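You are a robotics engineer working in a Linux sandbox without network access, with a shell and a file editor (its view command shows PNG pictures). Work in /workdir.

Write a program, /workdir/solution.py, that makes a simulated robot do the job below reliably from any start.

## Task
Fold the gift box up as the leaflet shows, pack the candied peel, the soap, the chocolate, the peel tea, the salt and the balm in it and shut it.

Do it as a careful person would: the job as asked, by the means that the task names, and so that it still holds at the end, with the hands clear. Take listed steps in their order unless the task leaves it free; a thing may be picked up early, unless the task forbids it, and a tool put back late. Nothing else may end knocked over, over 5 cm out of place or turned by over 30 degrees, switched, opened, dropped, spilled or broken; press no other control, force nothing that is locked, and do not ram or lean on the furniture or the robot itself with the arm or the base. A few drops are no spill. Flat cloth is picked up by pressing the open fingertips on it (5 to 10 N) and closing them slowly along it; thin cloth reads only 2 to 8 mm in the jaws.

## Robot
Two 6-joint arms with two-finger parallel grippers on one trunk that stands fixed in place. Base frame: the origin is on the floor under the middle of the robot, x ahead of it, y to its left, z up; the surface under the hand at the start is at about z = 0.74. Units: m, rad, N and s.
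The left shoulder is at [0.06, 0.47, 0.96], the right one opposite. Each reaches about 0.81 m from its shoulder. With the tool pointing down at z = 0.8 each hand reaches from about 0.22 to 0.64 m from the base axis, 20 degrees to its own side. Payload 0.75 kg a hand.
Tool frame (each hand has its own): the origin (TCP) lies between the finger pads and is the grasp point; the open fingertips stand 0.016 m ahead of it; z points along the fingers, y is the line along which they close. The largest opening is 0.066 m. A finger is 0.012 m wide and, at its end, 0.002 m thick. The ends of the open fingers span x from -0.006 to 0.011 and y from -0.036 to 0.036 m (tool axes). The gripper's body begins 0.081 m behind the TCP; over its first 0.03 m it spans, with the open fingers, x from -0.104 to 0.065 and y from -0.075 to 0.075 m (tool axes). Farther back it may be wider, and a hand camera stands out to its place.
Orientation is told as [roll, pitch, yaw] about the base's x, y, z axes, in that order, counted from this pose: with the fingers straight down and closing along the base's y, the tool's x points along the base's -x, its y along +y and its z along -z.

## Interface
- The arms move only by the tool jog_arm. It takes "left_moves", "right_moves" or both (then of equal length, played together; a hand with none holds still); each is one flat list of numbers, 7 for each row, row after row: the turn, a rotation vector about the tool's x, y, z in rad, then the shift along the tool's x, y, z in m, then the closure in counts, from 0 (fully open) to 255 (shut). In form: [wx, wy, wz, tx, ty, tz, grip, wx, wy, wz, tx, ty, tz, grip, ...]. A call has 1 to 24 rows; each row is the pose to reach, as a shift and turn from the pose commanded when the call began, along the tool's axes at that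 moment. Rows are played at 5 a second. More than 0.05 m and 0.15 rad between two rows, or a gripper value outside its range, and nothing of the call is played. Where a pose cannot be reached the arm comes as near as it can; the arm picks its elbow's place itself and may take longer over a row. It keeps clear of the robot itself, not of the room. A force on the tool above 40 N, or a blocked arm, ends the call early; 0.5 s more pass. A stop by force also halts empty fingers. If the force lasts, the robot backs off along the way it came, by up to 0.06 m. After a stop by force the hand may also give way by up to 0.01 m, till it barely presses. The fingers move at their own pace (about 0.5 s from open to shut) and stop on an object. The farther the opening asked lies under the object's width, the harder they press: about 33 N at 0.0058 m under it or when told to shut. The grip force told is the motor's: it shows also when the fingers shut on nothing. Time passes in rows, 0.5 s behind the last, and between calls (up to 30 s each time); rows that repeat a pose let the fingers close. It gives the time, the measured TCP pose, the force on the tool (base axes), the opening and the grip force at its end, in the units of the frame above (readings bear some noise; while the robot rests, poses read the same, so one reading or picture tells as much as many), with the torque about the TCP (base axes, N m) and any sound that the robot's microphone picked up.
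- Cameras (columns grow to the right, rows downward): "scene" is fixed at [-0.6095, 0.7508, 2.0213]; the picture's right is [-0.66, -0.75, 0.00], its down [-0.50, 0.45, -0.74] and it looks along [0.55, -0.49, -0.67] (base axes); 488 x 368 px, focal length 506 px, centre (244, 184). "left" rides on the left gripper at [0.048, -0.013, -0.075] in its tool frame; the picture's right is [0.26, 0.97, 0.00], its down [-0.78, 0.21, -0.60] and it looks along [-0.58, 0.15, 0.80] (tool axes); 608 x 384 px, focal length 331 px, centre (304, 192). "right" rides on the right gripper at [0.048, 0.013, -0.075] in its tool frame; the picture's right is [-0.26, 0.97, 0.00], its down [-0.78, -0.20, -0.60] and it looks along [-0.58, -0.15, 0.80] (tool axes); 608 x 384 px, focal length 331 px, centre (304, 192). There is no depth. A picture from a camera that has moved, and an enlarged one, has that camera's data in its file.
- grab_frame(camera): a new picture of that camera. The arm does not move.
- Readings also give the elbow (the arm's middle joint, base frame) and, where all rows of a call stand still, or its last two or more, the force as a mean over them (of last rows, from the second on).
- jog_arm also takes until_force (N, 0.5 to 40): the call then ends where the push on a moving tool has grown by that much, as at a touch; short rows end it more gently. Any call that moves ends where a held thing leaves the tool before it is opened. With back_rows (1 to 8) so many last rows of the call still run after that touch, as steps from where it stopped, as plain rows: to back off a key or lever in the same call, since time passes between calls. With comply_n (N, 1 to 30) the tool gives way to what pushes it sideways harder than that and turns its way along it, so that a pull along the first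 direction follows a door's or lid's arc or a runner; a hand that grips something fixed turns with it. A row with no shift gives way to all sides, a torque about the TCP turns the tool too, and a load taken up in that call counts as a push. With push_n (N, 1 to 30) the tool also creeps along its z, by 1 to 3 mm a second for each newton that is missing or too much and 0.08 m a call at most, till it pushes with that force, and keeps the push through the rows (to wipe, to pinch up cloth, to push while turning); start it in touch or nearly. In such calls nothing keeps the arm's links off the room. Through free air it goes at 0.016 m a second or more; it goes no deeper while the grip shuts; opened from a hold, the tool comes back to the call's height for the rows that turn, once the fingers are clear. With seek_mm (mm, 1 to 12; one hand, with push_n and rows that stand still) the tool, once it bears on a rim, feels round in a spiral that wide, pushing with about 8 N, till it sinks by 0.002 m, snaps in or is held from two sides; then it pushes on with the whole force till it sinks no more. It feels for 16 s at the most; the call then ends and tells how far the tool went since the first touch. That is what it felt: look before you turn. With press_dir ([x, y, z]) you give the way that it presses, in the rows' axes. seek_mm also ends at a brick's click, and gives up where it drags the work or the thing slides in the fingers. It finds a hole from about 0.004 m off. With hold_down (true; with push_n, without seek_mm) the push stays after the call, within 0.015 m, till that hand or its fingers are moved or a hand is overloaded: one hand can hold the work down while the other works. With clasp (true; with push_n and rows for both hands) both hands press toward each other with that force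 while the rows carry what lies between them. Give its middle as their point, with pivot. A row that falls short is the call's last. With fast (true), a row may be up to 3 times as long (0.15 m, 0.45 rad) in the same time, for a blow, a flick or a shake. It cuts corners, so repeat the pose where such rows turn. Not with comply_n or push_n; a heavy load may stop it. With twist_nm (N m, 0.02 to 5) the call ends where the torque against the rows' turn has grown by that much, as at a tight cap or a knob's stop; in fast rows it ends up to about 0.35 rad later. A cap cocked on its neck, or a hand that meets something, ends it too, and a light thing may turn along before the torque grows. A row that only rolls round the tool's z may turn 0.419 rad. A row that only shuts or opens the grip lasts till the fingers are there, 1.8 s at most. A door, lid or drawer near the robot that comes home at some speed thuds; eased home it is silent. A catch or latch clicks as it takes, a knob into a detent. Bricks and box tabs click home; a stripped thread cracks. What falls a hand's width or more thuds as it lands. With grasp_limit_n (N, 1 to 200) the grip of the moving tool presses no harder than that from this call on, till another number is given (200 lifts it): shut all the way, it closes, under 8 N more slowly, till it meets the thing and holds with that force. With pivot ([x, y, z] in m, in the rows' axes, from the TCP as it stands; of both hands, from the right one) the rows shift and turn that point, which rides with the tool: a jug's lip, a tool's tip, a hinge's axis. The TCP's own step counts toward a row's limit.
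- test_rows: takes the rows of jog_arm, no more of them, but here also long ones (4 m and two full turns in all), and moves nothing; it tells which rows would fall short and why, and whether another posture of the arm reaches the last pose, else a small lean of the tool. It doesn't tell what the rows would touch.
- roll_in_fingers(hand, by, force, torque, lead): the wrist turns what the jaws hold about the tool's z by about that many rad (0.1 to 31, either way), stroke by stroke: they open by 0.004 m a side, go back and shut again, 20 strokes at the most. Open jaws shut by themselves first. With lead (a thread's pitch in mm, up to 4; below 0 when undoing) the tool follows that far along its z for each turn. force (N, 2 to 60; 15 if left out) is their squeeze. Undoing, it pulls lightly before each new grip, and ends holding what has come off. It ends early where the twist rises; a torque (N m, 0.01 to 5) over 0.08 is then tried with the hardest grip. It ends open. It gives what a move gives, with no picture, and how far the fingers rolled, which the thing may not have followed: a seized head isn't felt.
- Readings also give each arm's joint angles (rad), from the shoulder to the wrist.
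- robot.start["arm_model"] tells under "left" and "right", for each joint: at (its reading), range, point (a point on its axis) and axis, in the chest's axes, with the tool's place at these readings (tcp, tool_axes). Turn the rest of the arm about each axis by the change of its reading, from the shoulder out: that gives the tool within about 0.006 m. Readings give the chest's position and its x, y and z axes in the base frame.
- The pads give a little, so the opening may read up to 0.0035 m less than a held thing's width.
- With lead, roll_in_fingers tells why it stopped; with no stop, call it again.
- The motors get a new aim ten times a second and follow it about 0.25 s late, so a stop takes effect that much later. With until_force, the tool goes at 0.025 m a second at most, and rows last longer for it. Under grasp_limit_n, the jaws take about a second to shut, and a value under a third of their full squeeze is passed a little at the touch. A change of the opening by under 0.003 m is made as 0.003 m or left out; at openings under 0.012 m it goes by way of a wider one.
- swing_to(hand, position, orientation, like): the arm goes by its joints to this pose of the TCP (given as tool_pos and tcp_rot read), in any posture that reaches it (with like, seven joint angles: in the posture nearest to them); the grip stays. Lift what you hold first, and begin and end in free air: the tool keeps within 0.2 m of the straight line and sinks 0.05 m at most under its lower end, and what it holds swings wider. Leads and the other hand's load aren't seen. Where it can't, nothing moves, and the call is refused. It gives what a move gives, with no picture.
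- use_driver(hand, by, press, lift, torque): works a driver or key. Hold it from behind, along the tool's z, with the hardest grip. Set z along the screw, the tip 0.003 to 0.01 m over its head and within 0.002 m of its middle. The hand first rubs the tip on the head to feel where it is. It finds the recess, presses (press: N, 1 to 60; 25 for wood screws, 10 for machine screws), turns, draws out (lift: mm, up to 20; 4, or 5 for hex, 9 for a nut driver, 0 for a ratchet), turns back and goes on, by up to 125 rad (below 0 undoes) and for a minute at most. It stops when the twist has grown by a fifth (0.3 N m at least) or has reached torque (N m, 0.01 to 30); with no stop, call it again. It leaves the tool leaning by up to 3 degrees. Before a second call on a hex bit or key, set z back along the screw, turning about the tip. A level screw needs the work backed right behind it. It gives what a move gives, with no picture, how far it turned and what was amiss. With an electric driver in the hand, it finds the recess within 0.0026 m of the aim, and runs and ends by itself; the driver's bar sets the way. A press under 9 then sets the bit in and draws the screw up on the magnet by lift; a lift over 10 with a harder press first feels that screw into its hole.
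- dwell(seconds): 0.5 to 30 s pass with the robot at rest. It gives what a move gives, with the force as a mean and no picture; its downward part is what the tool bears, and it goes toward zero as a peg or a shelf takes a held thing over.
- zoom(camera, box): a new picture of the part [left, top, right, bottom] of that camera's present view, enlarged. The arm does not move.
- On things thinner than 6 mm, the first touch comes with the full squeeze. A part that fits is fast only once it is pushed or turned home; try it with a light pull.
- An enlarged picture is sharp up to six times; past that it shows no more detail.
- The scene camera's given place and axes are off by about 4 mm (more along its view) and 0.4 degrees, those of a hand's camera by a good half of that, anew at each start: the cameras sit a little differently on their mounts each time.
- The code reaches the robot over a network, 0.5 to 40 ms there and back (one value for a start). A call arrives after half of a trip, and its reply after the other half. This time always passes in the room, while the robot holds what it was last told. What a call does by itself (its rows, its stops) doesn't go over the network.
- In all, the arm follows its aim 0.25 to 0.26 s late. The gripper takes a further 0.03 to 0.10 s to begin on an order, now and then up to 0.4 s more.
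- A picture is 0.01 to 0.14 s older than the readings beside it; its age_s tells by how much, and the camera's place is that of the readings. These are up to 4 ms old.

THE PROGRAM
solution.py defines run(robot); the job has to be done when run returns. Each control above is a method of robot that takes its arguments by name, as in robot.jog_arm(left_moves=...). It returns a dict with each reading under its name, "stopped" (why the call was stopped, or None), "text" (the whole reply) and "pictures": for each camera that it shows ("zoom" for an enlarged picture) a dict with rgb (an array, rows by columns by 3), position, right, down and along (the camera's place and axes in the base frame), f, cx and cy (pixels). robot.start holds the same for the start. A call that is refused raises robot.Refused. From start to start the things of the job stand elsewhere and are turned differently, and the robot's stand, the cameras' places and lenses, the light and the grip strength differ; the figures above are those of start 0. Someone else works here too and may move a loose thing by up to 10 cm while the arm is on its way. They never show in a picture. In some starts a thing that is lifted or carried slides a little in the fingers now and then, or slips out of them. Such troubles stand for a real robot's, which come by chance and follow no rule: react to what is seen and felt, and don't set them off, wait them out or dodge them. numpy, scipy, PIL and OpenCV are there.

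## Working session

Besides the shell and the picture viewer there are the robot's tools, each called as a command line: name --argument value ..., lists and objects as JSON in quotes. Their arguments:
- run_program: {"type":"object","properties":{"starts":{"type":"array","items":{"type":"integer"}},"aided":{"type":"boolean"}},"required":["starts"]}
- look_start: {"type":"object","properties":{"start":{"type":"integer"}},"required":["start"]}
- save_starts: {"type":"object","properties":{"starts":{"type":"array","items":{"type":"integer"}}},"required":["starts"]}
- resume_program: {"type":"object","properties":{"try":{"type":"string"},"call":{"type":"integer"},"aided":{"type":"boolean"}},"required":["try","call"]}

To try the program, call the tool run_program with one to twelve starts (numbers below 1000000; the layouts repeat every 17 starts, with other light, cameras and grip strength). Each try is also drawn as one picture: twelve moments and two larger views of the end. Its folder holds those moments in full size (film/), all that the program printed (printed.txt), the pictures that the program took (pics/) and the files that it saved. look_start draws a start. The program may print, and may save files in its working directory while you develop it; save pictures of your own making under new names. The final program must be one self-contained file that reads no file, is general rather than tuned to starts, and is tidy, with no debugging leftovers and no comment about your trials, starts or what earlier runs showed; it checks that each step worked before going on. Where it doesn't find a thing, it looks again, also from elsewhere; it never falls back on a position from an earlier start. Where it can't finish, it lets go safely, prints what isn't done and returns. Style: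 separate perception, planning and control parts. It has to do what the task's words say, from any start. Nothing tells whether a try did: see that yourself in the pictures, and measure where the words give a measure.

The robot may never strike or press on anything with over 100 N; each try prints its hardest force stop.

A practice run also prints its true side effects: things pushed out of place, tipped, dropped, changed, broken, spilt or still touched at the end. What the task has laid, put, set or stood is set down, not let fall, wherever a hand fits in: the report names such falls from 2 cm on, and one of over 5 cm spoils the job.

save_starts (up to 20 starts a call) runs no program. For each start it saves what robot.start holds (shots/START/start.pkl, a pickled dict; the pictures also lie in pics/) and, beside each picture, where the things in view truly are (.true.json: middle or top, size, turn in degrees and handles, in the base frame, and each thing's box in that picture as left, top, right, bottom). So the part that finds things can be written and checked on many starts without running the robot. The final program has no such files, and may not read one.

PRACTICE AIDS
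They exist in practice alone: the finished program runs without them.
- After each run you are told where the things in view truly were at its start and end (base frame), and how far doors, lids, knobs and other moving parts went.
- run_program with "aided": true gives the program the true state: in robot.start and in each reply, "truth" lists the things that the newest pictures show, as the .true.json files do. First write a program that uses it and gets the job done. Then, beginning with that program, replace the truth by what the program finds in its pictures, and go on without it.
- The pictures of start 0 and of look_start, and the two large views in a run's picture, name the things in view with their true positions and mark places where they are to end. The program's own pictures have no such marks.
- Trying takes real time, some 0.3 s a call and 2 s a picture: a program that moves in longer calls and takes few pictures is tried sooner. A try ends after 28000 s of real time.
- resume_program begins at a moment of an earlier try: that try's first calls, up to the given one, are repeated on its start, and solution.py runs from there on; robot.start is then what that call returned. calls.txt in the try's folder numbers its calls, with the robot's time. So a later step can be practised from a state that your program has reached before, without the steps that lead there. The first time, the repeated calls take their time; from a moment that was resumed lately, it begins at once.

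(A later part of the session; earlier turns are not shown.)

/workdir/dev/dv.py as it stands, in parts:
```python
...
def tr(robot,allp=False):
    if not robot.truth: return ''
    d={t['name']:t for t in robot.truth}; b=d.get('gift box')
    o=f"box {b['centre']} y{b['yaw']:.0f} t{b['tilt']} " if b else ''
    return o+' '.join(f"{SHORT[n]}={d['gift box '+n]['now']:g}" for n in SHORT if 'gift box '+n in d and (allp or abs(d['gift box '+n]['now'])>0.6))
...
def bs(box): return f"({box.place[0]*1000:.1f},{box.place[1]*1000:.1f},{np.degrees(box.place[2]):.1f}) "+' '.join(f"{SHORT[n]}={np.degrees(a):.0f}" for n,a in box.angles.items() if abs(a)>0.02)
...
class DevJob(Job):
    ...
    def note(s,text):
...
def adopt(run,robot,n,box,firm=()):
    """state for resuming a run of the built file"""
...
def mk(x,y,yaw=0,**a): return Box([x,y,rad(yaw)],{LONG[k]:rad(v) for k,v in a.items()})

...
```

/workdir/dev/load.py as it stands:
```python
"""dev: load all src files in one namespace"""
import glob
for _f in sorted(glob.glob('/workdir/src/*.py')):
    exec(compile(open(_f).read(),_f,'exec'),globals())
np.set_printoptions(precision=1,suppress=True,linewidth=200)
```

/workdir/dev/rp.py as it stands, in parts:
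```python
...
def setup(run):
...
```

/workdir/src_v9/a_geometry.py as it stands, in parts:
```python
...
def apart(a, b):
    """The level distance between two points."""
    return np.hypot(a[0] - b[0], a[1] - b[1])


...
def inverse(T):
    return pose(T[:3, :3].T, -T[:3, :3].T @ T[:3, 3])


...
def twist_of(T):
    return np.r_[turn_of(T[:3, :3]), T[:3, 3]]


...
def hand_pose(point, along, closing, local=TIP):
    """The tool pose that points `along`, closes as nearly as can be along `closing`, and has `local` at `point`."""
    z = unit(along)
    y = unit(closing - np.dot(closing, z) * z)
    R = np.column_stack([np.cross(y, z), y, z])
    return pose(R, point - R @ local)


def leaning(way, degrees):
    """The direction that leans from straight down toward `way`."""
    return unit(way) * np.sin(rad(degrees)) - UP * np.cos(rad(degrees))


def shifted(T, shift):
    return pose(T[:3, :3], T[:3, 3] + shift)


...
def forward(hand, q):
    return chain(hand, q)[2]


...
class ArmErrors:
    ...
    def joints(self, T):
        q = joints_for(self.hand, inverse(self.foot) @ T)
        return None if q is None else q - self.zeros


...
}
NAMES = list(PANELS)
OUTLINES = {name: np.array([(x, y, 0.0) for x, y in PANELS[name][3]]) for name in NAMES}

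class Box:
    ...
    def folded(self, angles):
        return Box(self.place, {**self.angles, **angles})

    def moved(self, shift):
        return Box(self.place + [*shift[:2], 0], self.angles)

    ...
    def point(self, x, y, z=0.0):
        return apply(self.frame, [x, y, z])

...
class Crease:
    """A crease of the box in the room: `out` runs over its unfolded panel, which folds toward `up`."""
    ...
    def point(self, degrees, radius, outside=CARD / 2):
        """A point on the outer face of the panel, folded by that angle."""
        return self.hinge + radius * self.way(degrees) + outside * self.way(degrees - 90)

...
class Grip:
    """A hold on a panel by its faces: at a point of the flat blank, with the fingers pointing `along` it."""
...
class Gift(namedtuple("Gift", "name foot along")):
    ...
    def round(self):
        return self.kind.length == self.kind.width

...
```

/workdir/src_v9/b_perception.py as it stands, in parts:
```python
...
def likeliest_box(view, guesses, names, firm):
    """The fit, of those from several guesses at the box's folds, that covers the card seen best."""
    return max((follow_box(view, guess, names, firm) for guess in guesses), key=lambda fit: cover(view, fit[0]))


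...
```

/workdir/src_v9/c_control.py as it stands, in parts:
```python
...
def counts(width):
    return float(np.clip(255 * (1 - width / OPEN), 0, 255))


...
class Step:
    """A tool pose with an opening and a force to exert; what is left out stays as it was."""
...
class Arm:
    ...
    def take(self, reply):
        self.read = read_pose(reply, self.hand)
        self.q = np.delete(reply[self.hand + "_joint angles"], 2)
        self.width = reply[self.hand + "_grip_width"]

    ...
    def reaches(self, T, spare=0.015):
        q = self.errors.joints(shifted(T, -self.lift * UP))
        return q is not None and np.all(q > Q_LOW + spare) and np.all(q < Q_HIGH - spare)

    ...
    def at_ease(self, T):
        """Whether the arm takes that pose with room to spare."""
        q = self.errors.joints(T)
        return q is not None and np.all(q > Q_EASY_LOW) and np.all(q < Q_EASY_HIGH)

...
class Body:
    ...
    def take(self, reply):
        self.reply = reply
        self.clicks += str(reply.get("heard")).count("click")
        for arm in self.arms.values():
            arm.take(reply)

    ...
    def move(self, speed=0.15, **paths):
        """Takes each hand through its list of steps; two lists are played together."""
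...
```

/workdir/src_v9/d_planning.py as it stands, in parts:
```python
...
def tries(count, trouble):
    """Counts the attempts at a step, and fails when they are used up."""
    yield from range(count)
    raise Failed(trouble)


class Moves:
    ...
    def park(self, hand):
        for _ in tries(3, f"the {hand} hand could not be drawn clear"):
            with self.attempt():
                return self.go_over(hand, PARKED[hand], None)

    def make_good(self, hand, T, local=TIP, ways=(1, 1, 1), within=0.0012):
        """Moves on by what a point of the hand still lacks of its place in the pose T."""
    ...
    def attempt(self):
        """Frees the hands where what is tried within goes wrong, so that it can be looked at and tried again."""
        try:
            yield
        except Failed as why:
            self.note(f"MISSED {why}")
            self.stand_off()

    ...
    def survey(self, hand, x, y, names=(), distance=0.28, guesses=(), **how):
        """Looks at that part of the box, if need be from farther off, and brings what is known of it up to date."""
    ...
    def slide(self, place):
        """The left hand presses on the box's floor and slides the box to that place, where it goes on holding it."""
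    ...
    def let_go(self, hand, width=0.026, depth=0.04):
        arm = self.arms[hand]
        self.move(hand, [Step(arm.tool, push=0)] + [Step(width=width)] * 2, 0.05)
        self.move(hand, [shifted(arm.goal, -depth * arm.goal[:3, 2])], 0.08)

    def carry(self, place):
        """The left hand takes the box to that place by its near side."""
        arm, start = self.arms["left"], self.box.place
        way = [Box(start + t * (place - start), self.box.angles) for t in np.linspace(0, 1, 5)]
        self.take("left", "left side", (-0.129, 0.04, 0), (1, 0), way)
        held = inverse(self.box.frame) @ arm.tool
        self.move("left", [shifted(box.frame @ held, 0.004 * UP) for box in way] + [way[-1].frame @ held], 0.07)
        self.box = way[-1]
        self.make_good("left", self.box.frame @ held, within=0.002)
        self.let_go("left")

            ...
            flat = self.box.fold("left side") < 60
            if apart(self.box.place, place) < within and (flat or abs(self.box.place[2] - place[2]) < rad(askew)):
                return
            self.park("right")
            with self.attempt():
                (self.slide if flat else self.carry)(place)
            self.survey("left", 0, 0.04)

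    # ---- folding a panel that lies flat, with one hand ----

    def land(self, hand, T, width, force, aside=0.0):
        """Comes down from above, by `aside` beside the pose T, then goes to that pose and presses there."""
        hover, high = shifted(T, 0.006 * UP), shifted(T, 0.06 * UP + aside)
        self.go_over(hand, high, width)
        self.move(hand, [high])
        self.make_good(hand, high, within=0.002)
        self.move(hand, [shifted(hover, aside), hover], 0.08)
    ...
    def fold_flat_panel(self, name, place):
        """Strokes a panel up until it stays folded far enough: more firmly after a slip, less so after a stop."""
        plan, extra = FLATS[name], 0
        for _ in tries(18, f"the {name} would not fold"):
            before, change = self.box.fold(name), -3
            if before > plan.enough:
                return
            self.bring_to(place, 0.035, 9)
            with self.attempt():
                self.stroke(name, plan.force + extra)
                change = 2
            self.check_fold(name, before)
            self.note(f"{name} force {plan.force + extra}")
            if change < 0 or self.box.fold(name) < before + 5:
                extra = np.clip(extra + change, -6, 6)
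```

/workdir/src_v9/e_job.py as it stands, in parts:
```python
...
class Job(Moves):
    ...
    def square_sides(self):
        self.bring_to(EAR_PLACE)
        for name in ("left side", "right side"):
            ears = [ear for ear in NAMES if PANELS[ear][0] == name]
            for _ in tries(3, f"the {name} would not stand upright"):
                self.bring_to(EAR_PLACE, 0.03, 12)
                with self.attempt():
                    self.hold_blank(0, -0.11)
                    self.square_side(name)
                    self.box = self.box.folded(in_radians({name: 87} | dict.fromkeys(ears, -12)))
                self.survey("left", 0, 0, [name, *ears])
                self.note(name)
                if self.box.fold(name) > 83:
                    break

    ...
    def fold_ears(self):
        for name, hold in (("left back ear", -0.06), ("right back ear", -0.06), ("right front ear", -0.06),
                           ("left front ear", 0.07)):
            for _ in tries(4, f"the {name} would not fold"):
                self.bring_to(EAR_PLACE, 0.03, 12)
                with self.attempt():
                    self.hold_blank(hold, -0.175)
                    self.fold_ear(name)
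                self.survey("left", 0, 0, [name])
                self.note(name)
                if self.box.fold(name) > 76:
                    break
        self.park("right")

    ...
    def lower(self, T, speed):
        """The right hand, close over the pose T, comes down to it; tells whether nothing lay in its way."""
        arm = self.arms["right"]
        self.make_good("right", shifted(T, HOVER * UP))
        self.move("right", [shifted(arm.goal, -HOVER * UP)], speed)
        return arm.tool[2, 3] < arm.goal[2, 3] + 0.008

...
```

```bash
cd /workdir; sed -n 400,640p src/e_job.py
```

```text
        self.go_over("right", hovers[0], OPEN)
        for hover in filter(self.arms["right"].reaches, hovers):
            self.move("right", [hover])
            seen = find_gifts(self.body.look("right"), gift.foot, 0.02, [gift.name]).get(gift.name)
            self.note_gift(gift, seen)
            if seen and apart(seen.foot, gift.foot) < 0.022:
                return seen
        raise Failed(f"the {gift.name} is no longer where it was")

    def lower(self, T, speed):
        """The right hand, close over the pose T, comes down to it; tells whether nothing lay in its way."""
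        arm = self.arms["right"]
        self.make_good("right", shifted(T, HOVER * UP))
        self.move("right", [shifted(arm.goal, -HOVER * UP)], speed)
        return arm.tool[2, 3] < arm.goal[2, 3] + 0.008

    def pick(self, gift, way, lean):
        """Checks where the gift lies, grips it and tells how high the fingertips are over its foot."""
        arm, seen = self.arms["right"], self.glance(gift, self.grasp_pose(gift.foot, way, lean))
        if not gift.round:
            way = max((s * a for a in (seen.along, np.cross(UP, seen.along)) for s in (1, -1)), key=lambda a: a @ way)
        T = self.grasp_pose(seen.foot, way, lean)
        self.body.limit_grip("right", GRASP_FORCE)
        self.move("right", [shifted(T, HOVER * UP)], 0.1)
        if not self.lower(T, 0.05):
            raise Failed(f"the fingers came down on the {gift.name}")
        self.make_good("right", T)
        self.move("right", [Step(width=0)] * 9)
        self.note("  picked")
        if not gift.kind.width - 0.005 < arm.width < gift.kind.length + 0.003:
            raise Failed(f"the {gift.name} is not in the fingers")
        return apply(arm.tool, TIP)[2] - TABLE

    def set_down(self, foot, way, lean, height, over):
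        """Carries the held gift at the height `over`, sets it down and lets it go."""
        arm = self.arms["right"]
        T = shifted(self.grasp_pose(foot, way, lean), (height - GRASP_HEIGHT - 0.0005) * UP)
        self.go_over("right", T, None, over)
        self.move("right", [shifted(T, HOVER * UP)], 0.08)
        if not self.holds_gift():
            raise Failed("the gift slipped out of the fingers")
        if self.lower(T, 0.04):
            self.make_good("right", T, ways=(0, 0, 1))
        self.note("  down")
        self.move("right", [Step(width=min(arm.width + 0.007, OPEN))] * 5)
        self.move("right", [shifted(arm.goal, 0.02 * UP)], 0.05)

    def holds_gift(self):
        return self.arms["right"].grip == 0 and self.arms["right"].width > 0.03

    def transfer(self, gift, way, lean, foot, new_way, over):
        """Takes a gift to another place; where the way there is barred, it goes back to its old one."""
        height = self.pick(gift, way, lean)
        try:
            self.set_down(foot, new_way, lean, height, over)
        finally:
            if self.holds_gift():
                self.set_down(gift.foot, way, lean, height, over)

    def fetch(self, gift, others):
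        """Brings a gift that lies far out or hemmed in to a free spot near by, where a plain grasp takes it."""
        out = outward("right", gift.foot)
        ways = [turn(rad(a) * UP) @ gift.along for a in range(0, 360, 30 if gift.round else 90)]
        ways.sort(key=lambda way: -way @ out)
        grasps = [(way, lean) for lean in (12, 18, 24, 28, 34, 40, 0) for way in ways]
        spots = [vec(x, y, TABLE) for x in np.arange(0.34, 0.53, 0.03) for y in np.arange(-0.42, -0.2, 0.03)]
        spots = [spot for spot in sorted(spots, key=lambda spot: apart(spot, gift.foot))
                 if apart(spot, gift.foot) > 0.05 and all(apart(spot, other.foot) > 0.08 for other in others)]
        for way, lean in (grasp for grasp in grasps if self.can_grasp(gift.foot, *grasp, others)):
            for spot, R in product(spots, [turn(rad(a) * UP) for a in (0, 40, -40, 80, -80)]):
                there = Gift(gift.name, spot, R @ gift.along)
                if self.can_grasp(spot, R @ way, lean, others) and self.plain_grasp(there, others):
                    self.transfer(gift, way, lean, spot, R @ way, 0.06)
                    return there
        raise Failed(f"the {gift.name} is out of reach")

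    def stow(self, gift, others, slot):
        """Takes a gift from among the others to that slot of the box."""
        if not self.plain_grasp(gift, others):
            gift = self.fetch(gift, others)
        way, lean = self.plain_grasp(gift, others)
        self.transfer(gift, way, lean, self.box.point(*slot, CARD / 2), self.box.way(1, 0), 0.095)

    def pack(self):
        """A gift is packed once it is seen in the box, or was taken there and stays gone from the table."""
        self.park("left")
        loose, filled, inside = {}, {}, self.look_into_box(0)
        for count, name in enumerate(GIFTS):
            for k in tries(9, f"the {name} could not be packed"):
                if name not in loose:
                    loose = self.look_for_gifts(list(GIFTS)[count:] if k < 4 else [name], (0.38, 0.3, 0.43)[k % 3])
                if name in loose:
                    others, loose = loose, {}
                    gift = others.pop(name)
                    filled.pop(name, None)
                    slot = filled[name] = free_slot(gift, [*inside, *filled.values()])
                    with self.attempt():
                        self.stow(gift, others.values(), slot)
                        loose = others
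                    before, inside = inside, self.look_into_box(count + 1)
                    if len(inside) > count or (lies_at(slot, inside) and not lies_at(slot, before)):
                        break
                elif name in filled and k >= 3:
                    print(f"The {name} is no longer on the table, but its label was not seen in the box.")
                    break

    # ---- shutting ----

    def tilt_lid_over(self, end=62):
        """The left fingers stand the back wall up and push the lid over, till its flap hangs above the front wall."""
        wall, lid = self.box.fold("back wall"), self.box.fold("lid")
        near = shifted(self.behind_lid(wall, lid, 0.052), self.box.way(0, 0.01))
        far = shifted(near, self.box.way(0, 0.08))
        self.go_over("left", shifted(far, self.box.way(0, 0.02)), 0, 0.17)
        self.move("left", [far, near], 0.1)
        course = np.r_[np.linspace((wall, lid, 0.052), (89, max(lid, 28), 0.052), 5),
                       np.linspace((89, max(lid, 28), 0.052), (89, end, 0.08), 5)[1:]]
        self.move("left", [self.behind_lid(*state) for state in course], 0.05)
        self.note("  tilted")
        self.box = self.back(89, end)

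    def leave_ridge(self):
        here = self.arms["right"].tool
        self.move("right", [Step(here, push=0)] + [shifted(here, self.box.way(0, y, z)) for y, z in
                                                   ((-0.004, 0.005), (-0.06, 0.01), (-0.07, 0.12))], 0.08)

    def tucker(self, lid, flap, off=0.0, force=0):
        """The open right hand astride the flap's crease: one fingertip on the lid, the other on the flap."""
        box = self.back(90, lid, flap)
        upper = Crease(box, "lid").point(lid, 0.127)
        span = upper - Crease(box, "lid flap").point(flap, 0.03, CARD / 2 + off)
        gap = min(np.linalg.norm(span), OPEN)
        return Step(hand_pose(upper, np.cross(span, box.way(1, 0)), span, pad_end(1, gap)), gap, box.way(0, force))

    def on_lid(self, lid):
        """The open right hand with just one fingertip on the lid."""
        point, inward = Crease(self.back(90, lid), "lid").point(lid, 0.127), self.box.way(0, 1)
        return Step(hand_pose(point, leaning(inward, 20), inward, pad_end(1, 0.06)), 0.06, 0)

    def take_over_lid(self):
        """The right hand comes down astride the flap's crease and holds the lid in the left one's stead."""
        lid, flap = self.box.fold("back wall", "lid") - 90, self.box.fold("lid flap")
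        steps = [self.tucker(a, flap, 0.006) for a in np.linspace(max(lid - 2, 54), max(lid + 2, 64), 4)]
        over = shifted(steps[0].tool, 0.015 * UP)
        self.go_over("right", over, steps[0].width, 0.17)
        self.move("right", [over])
        self.make_good("right", over, within=0.002)
        self.move("right", steps, 0.05)
        self.note("  on lid")

    def feel_back_wall(self):
        """Learns from the left fingers, which lie against the back wall, how far the box has slid."""
        y = self.box.local(apply(self.arms["left"].tool, TIP))[1]
        self.box = self.box.moved(self.box.way(0, y - BACKSTOP_Y))

    def back_the_box(self):
        """The left fingers leave the lid and stand against the back wall, to take what the flap pushes back."""
        left, T = self.arms["left"], self.from_behind(self.box.point(0, BACKSTOP_Y, 0.047), 70)
        near = shifted(T, self.box.way(0, 0.03))
        self.move("left", [shifted(left.tool, self.box.way(0, 0.02, 0.01)),
                           shifted(near, self.box.way(0, 0.005, 0.04)), near], 0.08)
        self.make_good("left", near, within=0.002)
        self.note("  behind")
        self.move("left", [shifted(left.goal, self.box.way(0, -0.03))], 0.03)
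        self.make_good("left", T, ways=(0, 1, 0), within=0.002)
        self.feel_back_wall()
        self.note("  backstop")

    def tuck_flap(self, peak=106):
        """Bends the flap under and lowers the lid till the flap's edge is behind the front wall."""
        right = self.arms["right"]
        for lid, flap, force in ((65, 80, 1), (66, peak, 2)):
            self.move("right", [self.tucker(lid, flap, force=force)], 0.03)
            self.feel_back_wall()
            step = self.tucker(lid, flap)
            self.make_good("right", step.tool, pad_end(-1, step.width), (0, 1, 1), 0.0015)
            self.note(f"  tuck {lid} {flap}")
        lead = right.goal[:3, 3] - step.tool[:3, 3]
        steps = self.tucker(71, peak), self.tucker(76, peak - 4)
        self.move("right", [Step(shifted(step.tool, lead), step.width) for step in steps], 0.03)
        self.note("  in")

    def press_lid_home(self):
        right, shut = self.arms["right"], self.on_lid(91)
        self.move("right", [self.on_lid(76), self.on_lid(84), shut], 0.03)
        self.make_good("right", shut.tool, pad_end(1, shut.width), (0, 0, 1))
        self.body.wait(8.0)
        self.note("  down")
        self.leave_lid()
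        self.note("  left off")
        self.move("right", [shifted(right.goal, 0.005 * UP), shifted(right.goal, 0.04 * UP)], 0.02)
        self.move("right", [shifted(right.goal, self.box.way(0, -0.08, 0.03))], 0.08)
        self.note("  right off")

    def shut(self):
        for _ in tries(4, "the lid would not stay shut"):
            with self.attempt():
                if self.box.fold("back wall", "lid") < 155:
                    self.hold_by_ridge()
                    self.tilt_lid_over()
                    self.leave_ridge()
                    self.survey("right", 0, -0.02, ["lid"], 0.36, slope=50)
                    self.note("half shut")
                    self.take_over_lid()
                    self.back_the_box()
                    self.tuck_flap()
                else:
                    self.go_over("right", self.on_lid(76).tool, self.on_lid(76).width, 0.15)
                self.press_lid_home()
            self.leave_lid()
            self.park("left")
            self.body.wait(5.0)
            self.survey("right", 0, 0, ["back wall", "lid"], 0.32, [self.back(*state) for state in SHUTTING_STATES],
                        way=self.box.way(1, 0), slope=58)
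            self.note("shut")
            if self.box.fold("back wall", "lid") > 175:
                break
        self.park("right")


STEPS = {"finding the flat box": Job.get_bearings, "folding the sides up": Job.fold_sides,
         "squaring the sides": Job.square_sides, "folding the ears in": Job.fold_ears,
         "folding and locking the front wall": Job.fold_front, "creasing the lid's wings and flap": Job.crease_lid,
         "raising the back wall": Job.raise_back_wall, "packing the gifts": Job.pack, "shutting the lid": Job.shut}


def run(robot):
    job, left = Job(Body(robot)), list(STEPS)
    try:
        while left:
            STEPS[left[0]](job)
            del left[0]
        print("The box is folded, packed and shut.")
    except (Failed, robot.Refused) as why:
        print(f"Stopped because {why}. Not done: {', '.join(left)}.")
        with suppress(Failed, robot.Refused):
            job.stand_off()
```

```bash
cd /workdir; cat > solution.py <<'E'
import sys; sys.path.insert(0,'/workdir/dev')
from dv import *
def run(robot):
    J=adopt('119_start7016',robot,302,mk(0.3566,0.2062,2.3,LS=71.5,RS=80))
    J.park('right'); J.park('left')
    a=J.arms['left']
    def test(Ts):
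        rows=[]
        for T in Ts:
            if not a.reaches(T): return 'J'
            q=a.joints(T); rows+=[*map(float,twist_of(inverse(a.ordered)@forward('left',q-sag('left',q)))),counts(0.03)]
        try: r=robot.test_rows(left_moves=rows)
        except robot.Refused as w: return 'R'
        t=r['text']
        return 'B' if 'body' in t else ('s' if 'short' in t and 'row' in t and 'no row' not in t.lower() else '.')
    r=robot.test_rows(left_moves=[0.0]*7); print(r['text'][:300])
    xs=np.arange(0.31,0.381,0.01)
    print('x',np.round(xs*1000).astype(int))
    for y in (0.21,0.03):
        for fold in (62,72,80,85,89):
            o=''
            for x in xs:
                b=mk(x,y,0,LS=fold)
                gs=[Grip('left side',(-0.129,0.04,0),(1,0),s) for s in (1,-1)]
                gs=[g for g in gs if a.at_ease(g.on(b))]
                if not gs: o+='E'; continue
                g=min(gs,key=lambda g:abs(a.joints(g.on(b))[5])); T=g.on(b)
                o+=test([shifted(T,-0.035*T[:3,2]),T])
            print('carry',y,fold,o)
    o=''
    for x in xs:
        b=mk(x,0.21,0,LS=72); c=Crease(b,'left side',0.03)
        T=hand_pose(c.point(72,0.045,CARD/2+0.002),leaning(-c.out,14),b.way(1,0)); o+=test([shifted(T,0.012*c.out)])
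    print('square',o)
    for name in ('left back ear','left front ear'):
        o=''
        for x in xs:
            wall,(X,Y),_,_=PANELS[name]; b=mk(x,0.21,0,LS=89)
            st=[b.folded({name:rad(d)}) for d in np.linspace(-22,155,8)]
            gs=[Grip(name,(np.sign(X)*0.131,np.sign(Y)*0.119,0),(-np.sign(X),0),s) for s in (1,-1)]
            gs=[g for g in gs if all(a.at_ease(g.on(s)) for s in st)]
            if not gs: o+='E'; continue
            g=min(gs,key=lambda g:max(abs(a.joints(g.on(s))[5]) for s in st))
            o+=test([g.on(s) for s in st])
        print(name,o)
E
```

```text
(no output)
```

resume_program --try "119_start7016" --call 302

```text
start 7016: the program ran to its end; ended at 511 s after 112 calls; force stops 0; side effects: none; picture: runs/121_start7016/film.png
truly, at the start (base frame, m): gift box middle [0.421, 0.048, 0.741], turned 34.0 degrees; gift box inside top [0.42, 0.049, 0.743], turned 34.0 degrees; soap middle [0.474, -0.271, 0.749], turned -92.0 degrees; chocolate middle [0.569, -0.226, 0.748], turned -63.0 degrees; salt middle [0.436, -0.361, 0.749], turned -113.0 degrees; balm middle [0.533, -0.36, 0.748], turned -56.0 degrees; gift box left side middle [0.318, -0.021, 0.741], turned to 0.0 degrees (shut 90.0, open 0.0); gift box left back ear middle [0.258, 0.068, 0.741], turned to 0.0 degrees (shut 90.0, open 0.0); gift box left front ear middle [0.378, -0.111, 0.741], turned to -0.0 degrees (shut 90.0, open 0.0); gift box back wall middle [0.36, 0.139, 0.741], turned to -0.0 degrees (shut 90.0, open 0.0); gift box left lid wing middle [0.206, 0.165, 0.741], turned to 0.0 degrees (shut 90.0, open 0.0); gift box front wall middle [0.482, -0.043, 0.741], turned to -0.0 degrees (shut 90.0, open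 0.0); gift box wall top middle [0.499, -0.068, 0.741], turned to -0.0 degrees (shut 90.0, open 0.0); gift box lid middle [0.302, 0.225, 0.741], turned to -0.0 degrees (shut 90.0, open 0.0); gift box inner wall middle [0.516, -0.094, 0.741], turned to -0.0 degrees (shut 90.0, open 0.0); gift box right side middle [0.524, 0.117, 0.741], turned to 0.0 degrees (shut 90.0, open 0.0)
truly, at the end (base frame, m): gift box middle [0.361, 0.205, 0.742], turned 2.0 degrees; candied peel middle [0.304, -0.248, 0.749], turned -97.0 degrees; gift box inside top [0.361, 0.207, 0.743], turned 2.0 degrees; soap middle [0.474, -0.271, 0.749], turned -92.0 degrees; chocolate middle [0.569, -0.226, 0.748], turned -63.0 degrees; peel tea middle [0.312, -0.329, 0.749], turned -111.0 degrees; salt middle [0.436, -0.361, 0.749], turned -113.0 degrees; balm middle [0.533, -0.36, 0.748], turned -56.0 degrees; gift box left back ear middle [0.251, 0.308, 0.767], turned to -1.1 degrees (shut 90.0, open 0.0); gift box back wall middle [0.356, 0.314, 0.741], turned to -0.0 degrees (shut 90.0, open 0.0); gift box lid middle [0.352, 0.418, 0.741], turned to -0.0 degrees (shut 90.0, open 0.0); gift box right back ear middle [0.458, 0.317, 0.768], turned to -1.1 degrees (shut 90.0, open 0.0); gift box left lid wing middle [0.239, 0.417, 0.742], turned to 0.0 degrees (shut 90.0, open 0.0); gift box left side middle [0.256, 0.201, 0.768], turned to 71.7 degrees (shut 90.0, open 0.0); gift box right lid wing middle [0.465, 0.426, 0.742], turned to 0.0 degrees (shut 90.0, open 0.0); gift box right side middle [0.462, 0.209, 0.769], turned to 79.7 degrees (shut 90.0, open 0.0)
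truly, parts that move: gift box left side turns from 90 (shut) to 0 (open) degrees: 0 at the start, 0 to 71.7 on the way, 71.7 at the end; gift box left back ear turns from 90 (shut) to 0 (open) degrees: 0 at the start, -1.1 to 0 on the way, -1.1 at the end; gift box left front ear turns from 90 (shut) to 0 (open) degrees: -0 at the start, -1.1 to -0 on the way, -1.1 at the end; gift box back wall turns from 90 (shut) to 0 (open) degrees: -0 at the start, -0 to -0 on the way, -0 at the end; gift box left lid wing turns from 90 (shut) to 0 (open) degrees: 0 at the start, 0 to 0 on the way, 0 at the end; gift box front wall turns from 90 (shut) to 0 (open) degrees: -0 at the start, -0 to -0 on the way, 0 at the end; gift box wall top turns from 90 (shut) to 0 (open) degrees: -0 at the start, -0 to -0 on the way, -0 at the end; gift box lid turns from 90 (shut) to 0 (open) degrees: -0 at the start, -0 to -0 on the way, -0 at the end
every row is in reach
x [310 320 330 340 350 360 370 380]
carry 0.21 62 BBBBBBBB
carry 0.21 72 BBBBBB..
carry 0.21 80 BBBB....
carry 0.21 85 BBB.....
carry 0.21 89 BB......
carry 0.03 62 BBBBBBBB
carry 0.03 72 BBBBBB..
carry 0.03 80 BBBB....
carry 0.03 85 BBB.....
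carry 0.03 89 BB......
square BBBBBBB.
left back ear BBBB....
left front ear BBBB....
```

```bash
cd /workdir; cat > solution.py <<'E'
import sys; sys.path.insert(0,'/workdir/dev')
from dv import *
def run(robot):
    J=adopt('119_start7016',robot,302,mk(0.3566,0.2062,2.3,LS=71.5,RS=80))
    J.park('right'); J.park('left')
    a=J.arms['left']
    print(np.round(a.errors.values*1000).astype(int))
    def test(Ts,w):
        rows=[]
        for T in Ts:
            if not a.reaches(T): return 'J'
            q=a.joints(T); rows+=[*map(float,twist_of(inverse(a.ordered)@forward('left',q-sag('left',q)))),counts(w)]
        try: r=robot.test_rows(left_moves=rows)
        except robot.Refused as w: return 'R'
        t=r['text']
        return 'B' if 'body' in t else ('.' if 'every row' in t else 's')
    xs=np.arange(0.335,0.411,0.005)
    print('x',np.round(xs*1000).astype(int))
    for w in (0,0.03):
        J.move('left',[Step(width=w)]*6)
        for y in (0.19,0.21,0.24):
          for fold in (70,76):
            o=''
            for x in xs:
                b=mk(x,y,0,LS=fold); c=Crease(b,'left side',0.03)
                T=hand_pose(c.point(fold,0.045,CARD/2+0.002),leaning(-c.out,14),b.way(1,0)); T=shifted(T,0.012*c.out); o+=test([shifted(T,0.07*UP),T],w)
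            print('square',w,y,fold,o)
    for y in (0.19,0.21,0.24):
      for name in ('left back ear','left front ear','right back ear','right front ear'):
        o=''
        for x in xs:
            wall,(X,Y),_,_=PANELS[name]; b=mk(x,y,0,LS=89,RS=89)
            st=[b.folded({name:rad(d)}) for d in np.linspace(-22,155,8)]
            gs=[Grip(name,(np.sign(X)*0.131,np.sign(Y)*0.119,0),(-np.sign(X),0),s) for s in (1,-1)]
            gs=[g for g in gs if all(a.at_ease(g.on(s)) for s in st)]
            if not gs: o+='E'; continue
            g=min(gs,key=lambda g:max(abs(a.joints(g.on(s))[5]) for s in st))
            o+=test([g.on(s) for s in st],0.03) if 'left' in name else '.'
        print(y,name,o)
E
```

```text
(no output)
```

resume_program --try "119_start7016" --call 302

```text
start 7016: the program ran to its end; ended at 526 s after 297 calls; force stops 0; side effects: none; picture: runs/122_start7016/film.png
truly, at the start (base frame, m): gift box middle [0.421, 0.048, 0.741], turned 34.0 degrees; gift box inside top [0.42, 0.049, 0.743], turned 34.0 degrees; soap middle [0.474, -0.271, 0.749], turned -92.0 degrees; chocolate middle [0.569, -0.226, 0.748], turned -63.0 degrees; salt middle [0.436, -0.361, 0.749], turned -113.0 degrees; balm middle [0.533, -0.36, 0.748], turned -56.0 degrees; gift box left side middle [0.318, -0.021, 0.741], turned to 0.0 degrees (shut 90.0, open 0.0); gift box left back ear middle [0.258, 0.068, 0.741], turned to 0.0 degrees (shut 90.0, open 0.0); gift box left front ear middle [0.378, -0.111, 0.741], turned to -0.0 degrees (shut 90.0, open 0.0); gift box back wall middle [0.36, 0.139, 0.741], turned to -0.0 degrees (shut 90.0, open 0.0); gift box left lid wing middle [0.206, 0.165, 0.741], turned to 0.0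 degrees (shut 90.0, open 0.0); gift box front wall middle [0.482, -0.043, 0.741], turned to -0.0 degrees (shut 90.0, open 0.0); gift box wall top middle [0.499, -0.068, 0.741], turned to -0.0 degrees (shut 90.0, open 0.0); gift box lid middle [0.302, 0.225, 0.741], turned to -0.0 degrees (shut 90.0, open 0.0); gift box inner wall middle [0.516, -0.094, 0.741], turned to -0.0 degrees (shut 90.0, open 0.0); gift box right side middle [0.524, 0.117, 0.741], turned to 0.0 degrees (shut 90.0, open 0.0)
truly, at the end (base frame, m): gift box middle [0.361, 0.205, 0.742], turned 2.0 degrees; candied peel middle [0.304, -0.248, 0.749], turned -97.0 degrees; gift box inside top [0.361, 0.207, 0.743], turned 2.0 degrees; soap middle [0.474, -0.271, 0.749], turned -92.0 degrees; chocolate middle [0.569, -0.226, 0.748], turned -63.0 degrees; peel tea middle [0.312, -0.329, 0.749], turned -111.0 degrees; salt middle [0.436, -0.361, 0.749], turned -113.0 degrees; balm middle [0.533, -0.36, 0.748], turned -56.0 degrees; gift box left back ear middle [0.251, 0.308, 0.767], turned to -1.1 degrees (shut 90.0, open 0.0); gift box back wall middle [0.356, 0.314, 0.741], turned to -0.0 degrees (shut 90.0, open 0.0); gift box lid middle [0.352, 0.418, 0.741], turned to -0.0 degrees (shut 90.0, open 0.0); gift box right back ear middle [0.458, 0.317, 0.768], turned to -1.1 degrees (shut 90.0, open 0.0); gift box left lid wing middle [0.239, 0.417, 0.742], turned to 0.0 degrees (shut 90.0, open 0.0); gift box left side middle [0.256, 0.201, 0.768], turned to 71.7 degrees (shut 90.0, open 0.0); gift box right lid wing middle [0.465, 0.426, 0.742], turned to 0.0 degrees (shut 90.0, open 0.0); gift box right side middle [0.462, 0.209, 0.769], turned to 79.7 degrees (shut 90.0, open 0.0)
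truly, parts that move: gift box left side turns from 90 (shut) to 0 (open) degrees: 0 at the start, 0 to 71.7 on the way, 71.7 at the end; gift box left back ear turns from 90 (shut) to 0 (open) degrees: 0 at the start, -1.1 to 0 on the way, -1.1 at the end; gift box left front ear turns from 90 (shut) to 0 (open) degrees: -0 at the start, -1.1 to -0 on the way, -1.1 at the end; gift box back wall turns from 90 (shut) to 0 (open) degrees: -0 at the start, -0 to -0 on the way, -0 at the end; gift box left lid wing turns from 90 (shut) to 0 (open) degrees: 0 at the start, 0 to 0 on the way, 0 at the end; gift box front wall turns from 90 (shut) to 0 (open) degrees: -0 at the start, -0 to -0 on the way, 0 at the end; gift box wall top turns from 90 (shut) to 0 (open) degrees: -0 at the start, -0 to -0 on the way, -0 at the end; gift box lid turns from 90 (shut) to 0 (open) degrees: -0 at the start, -0 to -0 on the way, -0 at the end
[  4  -4  -5  -6  22 -31   0   8  -1   1  -1   3  -3   0   3   1  -2]
x [335 340 345 350 355 360 365 370 375 380 385 390 395 400 405 410]
square 0 0.19 70 B...............
square 0 0.19 76 ................
square 0 0.21 70 B...............
square 0 0.21 76 ................
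square 0 0.24 70 B...............
square 0 0.24 76 ................
square 0.03 0.19 70 BBBBB...........
square 0.03 0.19 76 BBBB............
square 0.03 0.21 70 BBBBB...........
square 0.03 0.21 76 BBBB............
square 0.03 0.24 70 BBBBB...........
square 0.03 0.24 76 BBBB............
0.19 left back ear ................
0.19 left front ear ................
0.19 right back ear ................
0.19 right front ear .........EEEEEEE
0.21 left back ear ................
0.21 left front ear ................
0.21 right back ear ................
0.21 right front ear .............EEE
0.24 left back ear ................
0.24 left front ear ................
0.24 right back ear ................
0.24 right front ear ................
```

```bash
cd /workdir; for st in fold_sides square_sides fold_ears fold_front crease_lid; do echo $st; grep -h "CKPT $st" runs/*/log.txt 2>/dev/null | tail -60 | sed -E 's/.*box \[([0-9.]+), ([-0-9.]+).*y(-?[0-9]+) t.*LS=([0-9.]+).*/\1(\4)/' | grep -v CKPT| sort | tr '\n' ' '; echo; done; cd dev; cat > t7016.py <<'E'
from rp import *
view,fs,err,box=setup('119_start7016')
b=mk(0.388,0.205,0,LS=74,RS=0)
for f in fs[5:11]:
    v=view(f)
    bb,ag=likeliest_box(v,[mk(*b.place[:2],0,LS=74,RS=r) for r in (0,30,55,80)],['right side'],())
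    print(os.path.basename(f),bs(bb),round(ag.share,2))
E
python3 t7016.py
```

```text
fold_sides
0.345(78.2) 0.349(76.3) 0.349(78.1) 0.351(69.8) 0.352(73.4) 0.353(78.6) 0.354(78.7) 0.355(77.7) 0.355(78.8) 0.355(78.8) 0.356(79) 0.357(78.5) 0.357(78.9) 0.358(76.6) 0.358(77.5) 0.359(75.5) 0.359(78.1) 0.359(80.2) 0.36(78.7) 0.362(75.9) 0.362(79.4) 0.363(78.5) 0.366(74.3) 0.366(78.2) 0.366(78.9) 0.367(77.4) 0.367(78.3) 0.369(67.5) 0.369(77.1) 0.37(73.9) 0.37(76.7) 0.37(79.4) 0.372(77.5) 0.372(79.9) 0.374(77.1) 0.374(80.1) 0.376(79) 0.38(76.2) 0.383(75.7) 0.391(73.6) 
square_sides
0.352(89.9) 0.355(87.9) 0.355(88.2) 0.355(89) 0.356(88.9) 0.356(89) 0.357(87.5) 0.357(87.8) 0.358(87.5) 0.358(88.8) 0.359(88.2) 0.36(87.6) 0.361(87.4) 0.362(88) 0.363(86.7) 0.363(86.8) 0.363(87.4) 0.363(87.7) 0.363(88) 0.364(85.6) 0.364(86.7) 0.364(86.7) 0.364(87.7) 0.364(87.8) 0.364(89.9) 0.365(86.9) 0.366(88) 0.366(88.1) 0.367(86.6) 0.367(87.3) 0.367(88.4) 0.368(87.7) 0.368(88) 0.368(89.3) 0.368(89.4) 0.369(86.9) 0.369(88.3) 0.37(87.5) 0.37(87.8) 0.372(87) 0.372(87.5) 0.372(88.1) 0.372(88.5) 0.374(89.1) 
fold_ears
0.347(89.4) 0.349(88.1) 0.35(88.6) 0.35(89.5) 0.352(88.9) 0.354(89.6) 0.355(88) 0.355(88.1) 0.355(89.3) 0.356(87.5) 0.357(86.2) 0.357(88.5) 0.357(88.7) 0.357(89.5) 0.358(87.3) 0.359(86.4) 0.359(87.4) 0.36(86.7) 0.36(89.2) 0.361(86.4) 0.361(87.2) 0.361(87.3) 0.361(88.7) 0.361(88.8) 0.362(87.6) 0.363(78.7) 0.363(88) 0.363(88.4) 0.364(87.6) 0.364(88.3) 0.364(89.5) 0.365(87.7) 0.365(89.1) 0.366(78.6) 0.366(89) 0.367(88.2) 0.367(89.6) 0.368(88.5) 0.369(88.2) 0.369(88.7) 0.369(88.8) 0.37(89.1) 
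fold_front
0.354(88) 0.354(88.7) 0.354(88.8) 0.354(89) 0.356(89.2) 0.36(89.1) 0.361(88.9) 0.361(89) 0.361(89.5) 0.362(88.9) 0.363(88.9) 0.363(89) 0.363(89.3) 0.364(88.9) 0.364(88.9) 0.364(90.2) 0.365(88.9) 0.365(88.9) 0.365(90) 0.366(88.9) 0.366(89.8) 0.368(88.8) 0.368(89.3) 0.369(88.9) 0.369(89.7) 0.37(88.8) 0.37(89.4) 0.371(89.5) 0.373(88.9) 
crease_lid
0.418(88.8) 0.42(88.7) 0.43(88.9) 
225_left.png (431.8,121.4,35.0) RS=-1 LS=73 0.95
246_left.png (385.9,203.0,-0.5) LS=73 0.92
275_left.png (382.5,203.4,0.2) RS=7 LS=74 1.0
305_left.png (371.0,204.7,1.6) RS=22 LS=74 1.0
325_left.png (359.9,205.8,2.4) RS=36 LS=74 1.0
344_left.png (357.1,206.6,2.2) RS=81 LS=74 0.96
```

```bash
cd /workdir/dev; cat ed.py; cat > e10.py <<'E'
from ed import *
s=open(D).read()
a=s.index('    def carry(self, place):'); b=s.index('    # ---- folding a panel that lies flat')
s=s[:a]+'''    def carry(self, place, name):
        """The left hand takes the box to that place by that side, held upright so that the hand clears the trunk."""
        arm, start, fold, out = self.arms["left"], self.box.place, self.box.fold(name), np.sign(PANELS[name][1][0])
        upright = self.box.folded({name: rad(np.clip(88, fold, fold + 15))})
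        way = [Box(start + t * (place - start), upright.angles) for t in np.linspace(0, 1, 5)]
        grip = self.take("left", name, (out * 0.129, 0.04, 0), (-out, 0), way)
        held = inverse(upright.moved(grip.on(self.box)[:3, 3] - grip.on(upright)[:3, 3]).frame) @ arm.tool
        self.move("left", [shifted(box.frame @ held, 0.004 * UP) for box in way] + [way[-1].frame @ held], 0.07)
        self.box = Box(place, self.box.angles)
        self.make_good("left", self.box.frame @ held, within=0.002)
        self.let_go("left")

    def bring_to(self, place, within=0.012, askew=4):
        """Sees to it that the box is at that place and, once it has a side to be taken by, square to the robot."""
        for k in tries(7, "the box could not be put in place"):
            sides, slack = [name for name in SIDES if self.box.fold(name) > 60], max(k / 3, 1)
            turned = abs(self.box.place[2] - place[2]) if sides else 0
            if apart(self.box.place, place) < slack * within and turned < slack * rad(askew):
                return
            self.park("right")
            with self.attempt():
                if sides:
                    self.carry(place, sides[k // 2 % len(sides)])
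                else:
                    self.slide(place)
            self.survey("left", 0, 0.04)
            self.note("brought")

'''+s[b:]
s=s.replace('''        plan, extra = FLATS[name], 0
        for _ in tries(18, f"the {name} would not fold"):
            before, change = self.box.fold(name), -3
            if before > plan.enough:
                return
            self.bring_to(place, 0.035, 9)
            with''','''        plan, extra, change = FLATS[name], 0, 0
        for _ in tries(18, f"the {name} would not fold"):
            if self.box.fold(name) > plan.enough:
                return
            self.bring_to(place, *((0.016, 5) if change < 0 else (0.035, 9)))
            before, change = self.box.fold(name), -3
            with''')
open(D,'w').write(s)
s=open(G).read()
s=s.replace('NAMES = list(PANELS)\n','NAMES, SIDES = list(PANELS), ("left side", "right side")\n'); open(G,'w').write(s)
s=open(J).read()
s=s.replace('''        for name in ("left side", "right side"):
            ears''','''        for name in SIDES:
            ears''')
s=s.replace('''            for _ in tries(3, f"the {name} would not stand upright"):
                self.bring_to(EAR_PLACE, 0.03, 12)''','''            for k in tries(4, f"the {name} would not stand upright"):
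                self.bring_to(EAR_PLACE, 0.03 / (k + 1), 12 / (k + 1))''')
s=s.replace('''            for _ in tries(4, f"the {name} would not fold"):
                self.bring_to(EAR_PLACE, 0.03, 12)''','''            for k in tries(4, f"the {name} would not fold"):
                self.bring_to(EAR_PLACE, 0.03 / (k + 1), 12 / (k + 1))''')
open(J,'w').write(s)
E
python3 e10.py; cd ..; diff -r src src_v9 | grep -c '^[<>]'; grep -n "SIDES" src/*.py
cat > solution.py <<'E'
import sys; sys.path.insert(0,'/workdir/dev')
from dv import *
def run(robot):
    J=adopt('119_start7016',robot,302,mk(0.3566,0.2062,2.3,LS=71.5,RS=80)); r=J.body.robot
    J.park('right')
    for place,name in ((EAR_PLACE,'left side'),(vec(0.34,0.205,0.05),'right side'),(EAR_PLACE,'left side'),(vec(0.325,0.205,0.05),'right side')):
        with J.attempt(): J.carry(place,name)
        J.survey('left',0,0.04); print(name,place*1000,bs(J.box),tr(r))
    J.square_sides(); print(bs(J.box),tr(r))
    print(open('log.txt').read()[-2500:])
E
```

```text
def sub(f,a,b,n=1):
    s=open(f).read(); assert s.count(a)>=1,(f,a)
    assert n is None or s.count(a)==n,(f,a,s.count(a))
    open(f,'w').write(s.replace(a,b))
def between(f,a,b,new):
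    s=open(f).read(); i=s.index(a); j=s.index(b,i) if b else len(s); open(f,'w').write(s[:i]+new+s[j:])
G,P,C,D,J=['/workdir/src/'+n+'.py' for n in ('a_geometry','b_perception','c_control','d_planning','e_job')]
48
src/a_geometry.py:271:NAMES, SIDES = list(PANELS), ("left side", "right side")
src/d_planning.py:249:            sides, slack = [name for name in SIDES if self.box.fold(name) > 60], max(k / 3, 1)
src/e_job.py:73:        for name in SIDES:
```

resume_program --try "119_start7016" --call 302 --aided true

```text
start 7016: the program ran to its end; ended at 684 s after 148 calls; force stops 0; side effects: gift box front is still touched; picture: runs/123_start7016/film.png
truly, at the start (base frame, m): gift box middle [0.421, 0.048, 0.741], turned 34.0 degrees; gift box inside top [0.42, 0.049, 0.743], turned 34.0 degrees; soap middle [0.474, -0.271, 0.749], turned -92.0 degrees; chocolate middle [0.569, -0.226, 0.748], turned -63.0 degrees; salt middle [0.436, -0.361, 0.749], turned -113.0 degrees; balm middle [0.533, -0.36, 0.748], turned -56.0 degrees; gift box left side middle [0.318, -0.021, 0.741], turned to 0.0 degrees (shut 90.0, open 0.0); gift box left back ear middle [0.258, 0.068, 0.741], turned to 0.0 degrees (shut 90.0, open 0.0); gift box left front ear middle [0.378, -0.111, 0.741], turned to -0.0 degrees (shut 90.0, open 0.0); gift box back wall middle [0.36, 0.139, 0.741], turned to -0.0 degrees (shut 90.0, open 0.0); gift box left lid wing middle [0.206, 0.165, 0.741], turned to 0.0 degrees (shut 90.0, open 0.0); gift box front wall middle [0.482, -0.043, 0.741], turned to -0.0 degrees (shut 90.0, open 0.0); gift box wall top middle [0.499, -0.068, 0.741], turned to -0.0 degrees (shut 90.0, open 0.0); gift box lid middle [0.302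, 0.225, 0.741], turned to -0.0 degrees (shut 90.0, open 0.0); gift box inner wall middle [0.516, -0.094, 0.741], turned to -0.0 degrees (shut 90.0, open 0.0); gift box right side middle [0.524, 0.117, 0.741], turned to 0.0 degrees (shut 90.0, open 0.0)
truly, at the end (base frame, m): gift box middle [0.369, 0.208, 0.742], turned 0.0 degrees; candied peel middle [0.304, -0.248, 0.749], turned -97.0 degrees; gift box inside top [0.369, 0.21, 0.743], turned 0.0 degrees; soap middle [0.474, -0.271, 0.749], turned -92.0 degrees; chocolate middle [0.569, -0.226, 0.748], turned -63.0 degrees; peel tea middle [0.312, -0.329, 0.749], turned -111.0 degrees; salt middle [0.436, -0.361, 0.749], turned -113.0 degrees; balm middle [0.533, -0.36, 0.748], turned -56.0 degrees; gift box front wall middle [0.369, 0.099, 0.741], turned to -0.0 degrees (shut 90.0, open 0.0); gift box wall top middle [0.369, 0.068, 0.741], turned to 0.1 degrees (shut 90.0, open 0.0); gift box inner wall middle [0.369, 0.038, 0.742], turned to -0.0 degrees (shut 90.0, open 0.0); gift box right front ear middle [0.475, 0.102, 0.769], turned to -19.4 degrees (shut 90.0, open 0.0); gift box left front ear middle [0.265, 0.102, 0.769], turned to -13.4 degrees (shut 90.0, open 0.0); gift box right side middle [0.466, 0.208, 0.769], turned to 90.0 degrees (shut 90.0, open 0.0); gift box left side middle [0.272, 0.208, 0.769], turned to 88.3 degrees (shut 90.0, open 0.0); gift box left back ear middle [0.265, 0.315, 0.769], turned to -13.6 degrees (shut 90.0, open 0.0)
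truly, parts that move: gift box left side turns from 90 (shut) to 0 (open) degrees: 0 at the start, 0 to 148.5 on the way, 88.3 at the end; gift box left back ear turns from 90 (shut) to 0 (open) degrees: 0 at the start, -29.2 to 0 on the way, -13.6 at the end; gift box left front ear turns from 90 (shut) to 0 (open) degrees: -0 at the start, -28.8 to -0 on the way, -13.4 at the end; gift box back wall turns from 90 (shut) to 0 (open) degrees: -0 at the start, -0 to -0 on the way, -0 at the end; gift box left lid wing turns from 90 (shut) to 0 (open) degrees: 0 at the start, 0 to 0 on the way, 0 at the end; gift box front wall turns from 90 (shut) to 0 (open) degrees: -0 at the start, -0 to 0.2 on the way, -0 at the end; gift box wall top turns from 90 (shut) to 0 (open) degrees: -0 at the start, -0 to 0.1 on the way, 0.1 at the end; gift box lid turns from 90 (shut) to 0 (open) degrees: -0 at the start, -0 to -0 on the way, 0 at the end
 [-61.9  29.3  23.9]: L w=0.4 sq=0 F=13 e=[-0.9 -0.7 -3.7] R w=0.0 sq=20 F=16 e=[-0.7  1.9 -0.3] | 
[421]   side 147.0 next 12 [-61.9  29.3  24.2]: L w=0.0 sq=0 F=12 e=[-0.9 -0.8 -3.5] R w=0.0 sq=20 F=16 e=[-0.7  1.9 -0.3] | 
[422]   side 147.0 next 11 [-61.9  29.3  24.2]: L w=0.0 sq=0 F=12 e=[-0.9 -0.8 -3.5] R w=0.0 sq=20 F=16 e=[-0.7  1.9 -0.3] | 
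[423]   side 147.0 next 11 [-61.9  29.3  24.2]: L w=0.0 sq=0 F=11 e=[-0.9 -0.8 -3.5] R w=0.0 sq=20 F=17 e=[-0.7  1.9 -0.3] | 
[424]   side 147.1 next 11 [-61.9  29.3  24.1]: L w=0.0 sq=0 F=12 e=[-0.9 -0.8 -3.6] R w=0.0 sq=20 F=17 e=[-0.7  1.9 -0.3] | 
[429] left side: (364.4,208.8,-0.3) RS=80 LS=89 LBE=-12 LFE=-12 sh=0.91 | box [0.369, 0.208, 0.742] y0 t0 RS=79.7 LS=88.3 LBE=-13.6 RFE=-1 LFE=-13.4
[432]   beside [123.8  29.8  43.1]: L w=0.0 sq=1 F=2 e=[ 1.1 -0.2  0.3] R w=0.0 sq=20 F=17 e=[-0.8  1.9 -0.3] | 
[434]   side 135.2 next 18 [66.3 31.7 32. ]: L w=0.0 sq=1 F=8 e=[5.2 1.8 4.4] R w=0.0 sq=20 F=16 e=[-0.8  1.9 -0.2] | 
[435]   side 138.8 next 23 [64.7 31.7 29.7]: L w=0.0 sq=1 F=14 e=[3.6 1.7 2.1] R w=0.0 sq=20 F=15 e=[-0.8  1.9 -0.3] | 
[436]   side 142.0 next 26 [63.2 31.8 27.7]: L w=0.0 sq=1 F=18 e=[2.2 1.8 0.1] R w=0.0 sq=20 F=15 e=[-0.7  1.9 -0.3] | 
[437]   side 144.3 next 28 [62.2 31.6 26.4]: L w=0.0 sq=1 F=18 e=[ 1.2  1.5 -1.3] R w=0.0 sq=20 F=14 e=[-0.7  1.9 -0.3] | 
[438]   side 146.0 next 28 [61.5 31.8 25.3]: L w=0.0 sq=1 F=19 e=[ 0.6  1.7 -2.4] R w=0.0 sq=20 F=16 e=[-0.7  1.9 -0.3] | 
[439]   side 147.0 next 28 [60.9 31.9 24.8]: L w=0.0 sq=1 F=18 e=[ 0.   1.9 -2.9] R w=0.0 sq=20 F=16 e=[-0.7  1.9 -0.3] | 
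[440]   side 147.6 next 27 [60.7 31.9 24.4]: L w=0.0 sq=2 F=16 e=[-0.2  1.8 -3.3] R w=0.0 sq=20 F=16 e=[-0.7  1.9 -0.3] | 
[441]   side 148.2 next 26 [60.4 31.9 24. ]: L w=0.0 sq=1 F=16 e=[-0.5  1.9 -3.7] R w=0.0 sq=20 F=15 e=[-0.8  1.9 -0.3] | 
[442]   side 149.4 next 24 [60.2 32.  23.1]: L w=0.0 sq=1 F=13 e=[-0.7  1.9 -4.6] R w=0.0 sq=21 F=16 e=[-0.8  1.9 -0.3] | 
[443]   side 149.8 next 22 [59.9 32.  22.9]: L w=0.0 sq=0 F=11 e=[-0.9  2.  -4.8] R w=0.0 sq=20 F=16 e=[-0.8  1.9 -0.3] | 
[444]   side 149.8 next 19 [59.8 32.  22.9]: L w=0.0 sq=1 F=10 e=[-1.   2.  -4.8] R w=0.0 sq=20 F=17 e=[-0.8  1.9 -0.3] | 
[445]   side 149.8 next 17 [59.8 31.9 22.9]: L w=0.0 sq=1 F=11 e=[-1.   1.9 -4.8] R w=0.0 sq=20 F=16 e=[-0.8  1.9 -0.3] | 
[450] right side: (364.4,209.4,-0.3) RS=91 LS=89 RBE=-20 LBE=-12 RFE=-20 LFE=-12 sh=0.94 | box [0.369, 0.208, 0.742] y0 t0 RS=90 LS=88.3 LBE=-13.6 RFE=-19.4 LFE=-13.4
```

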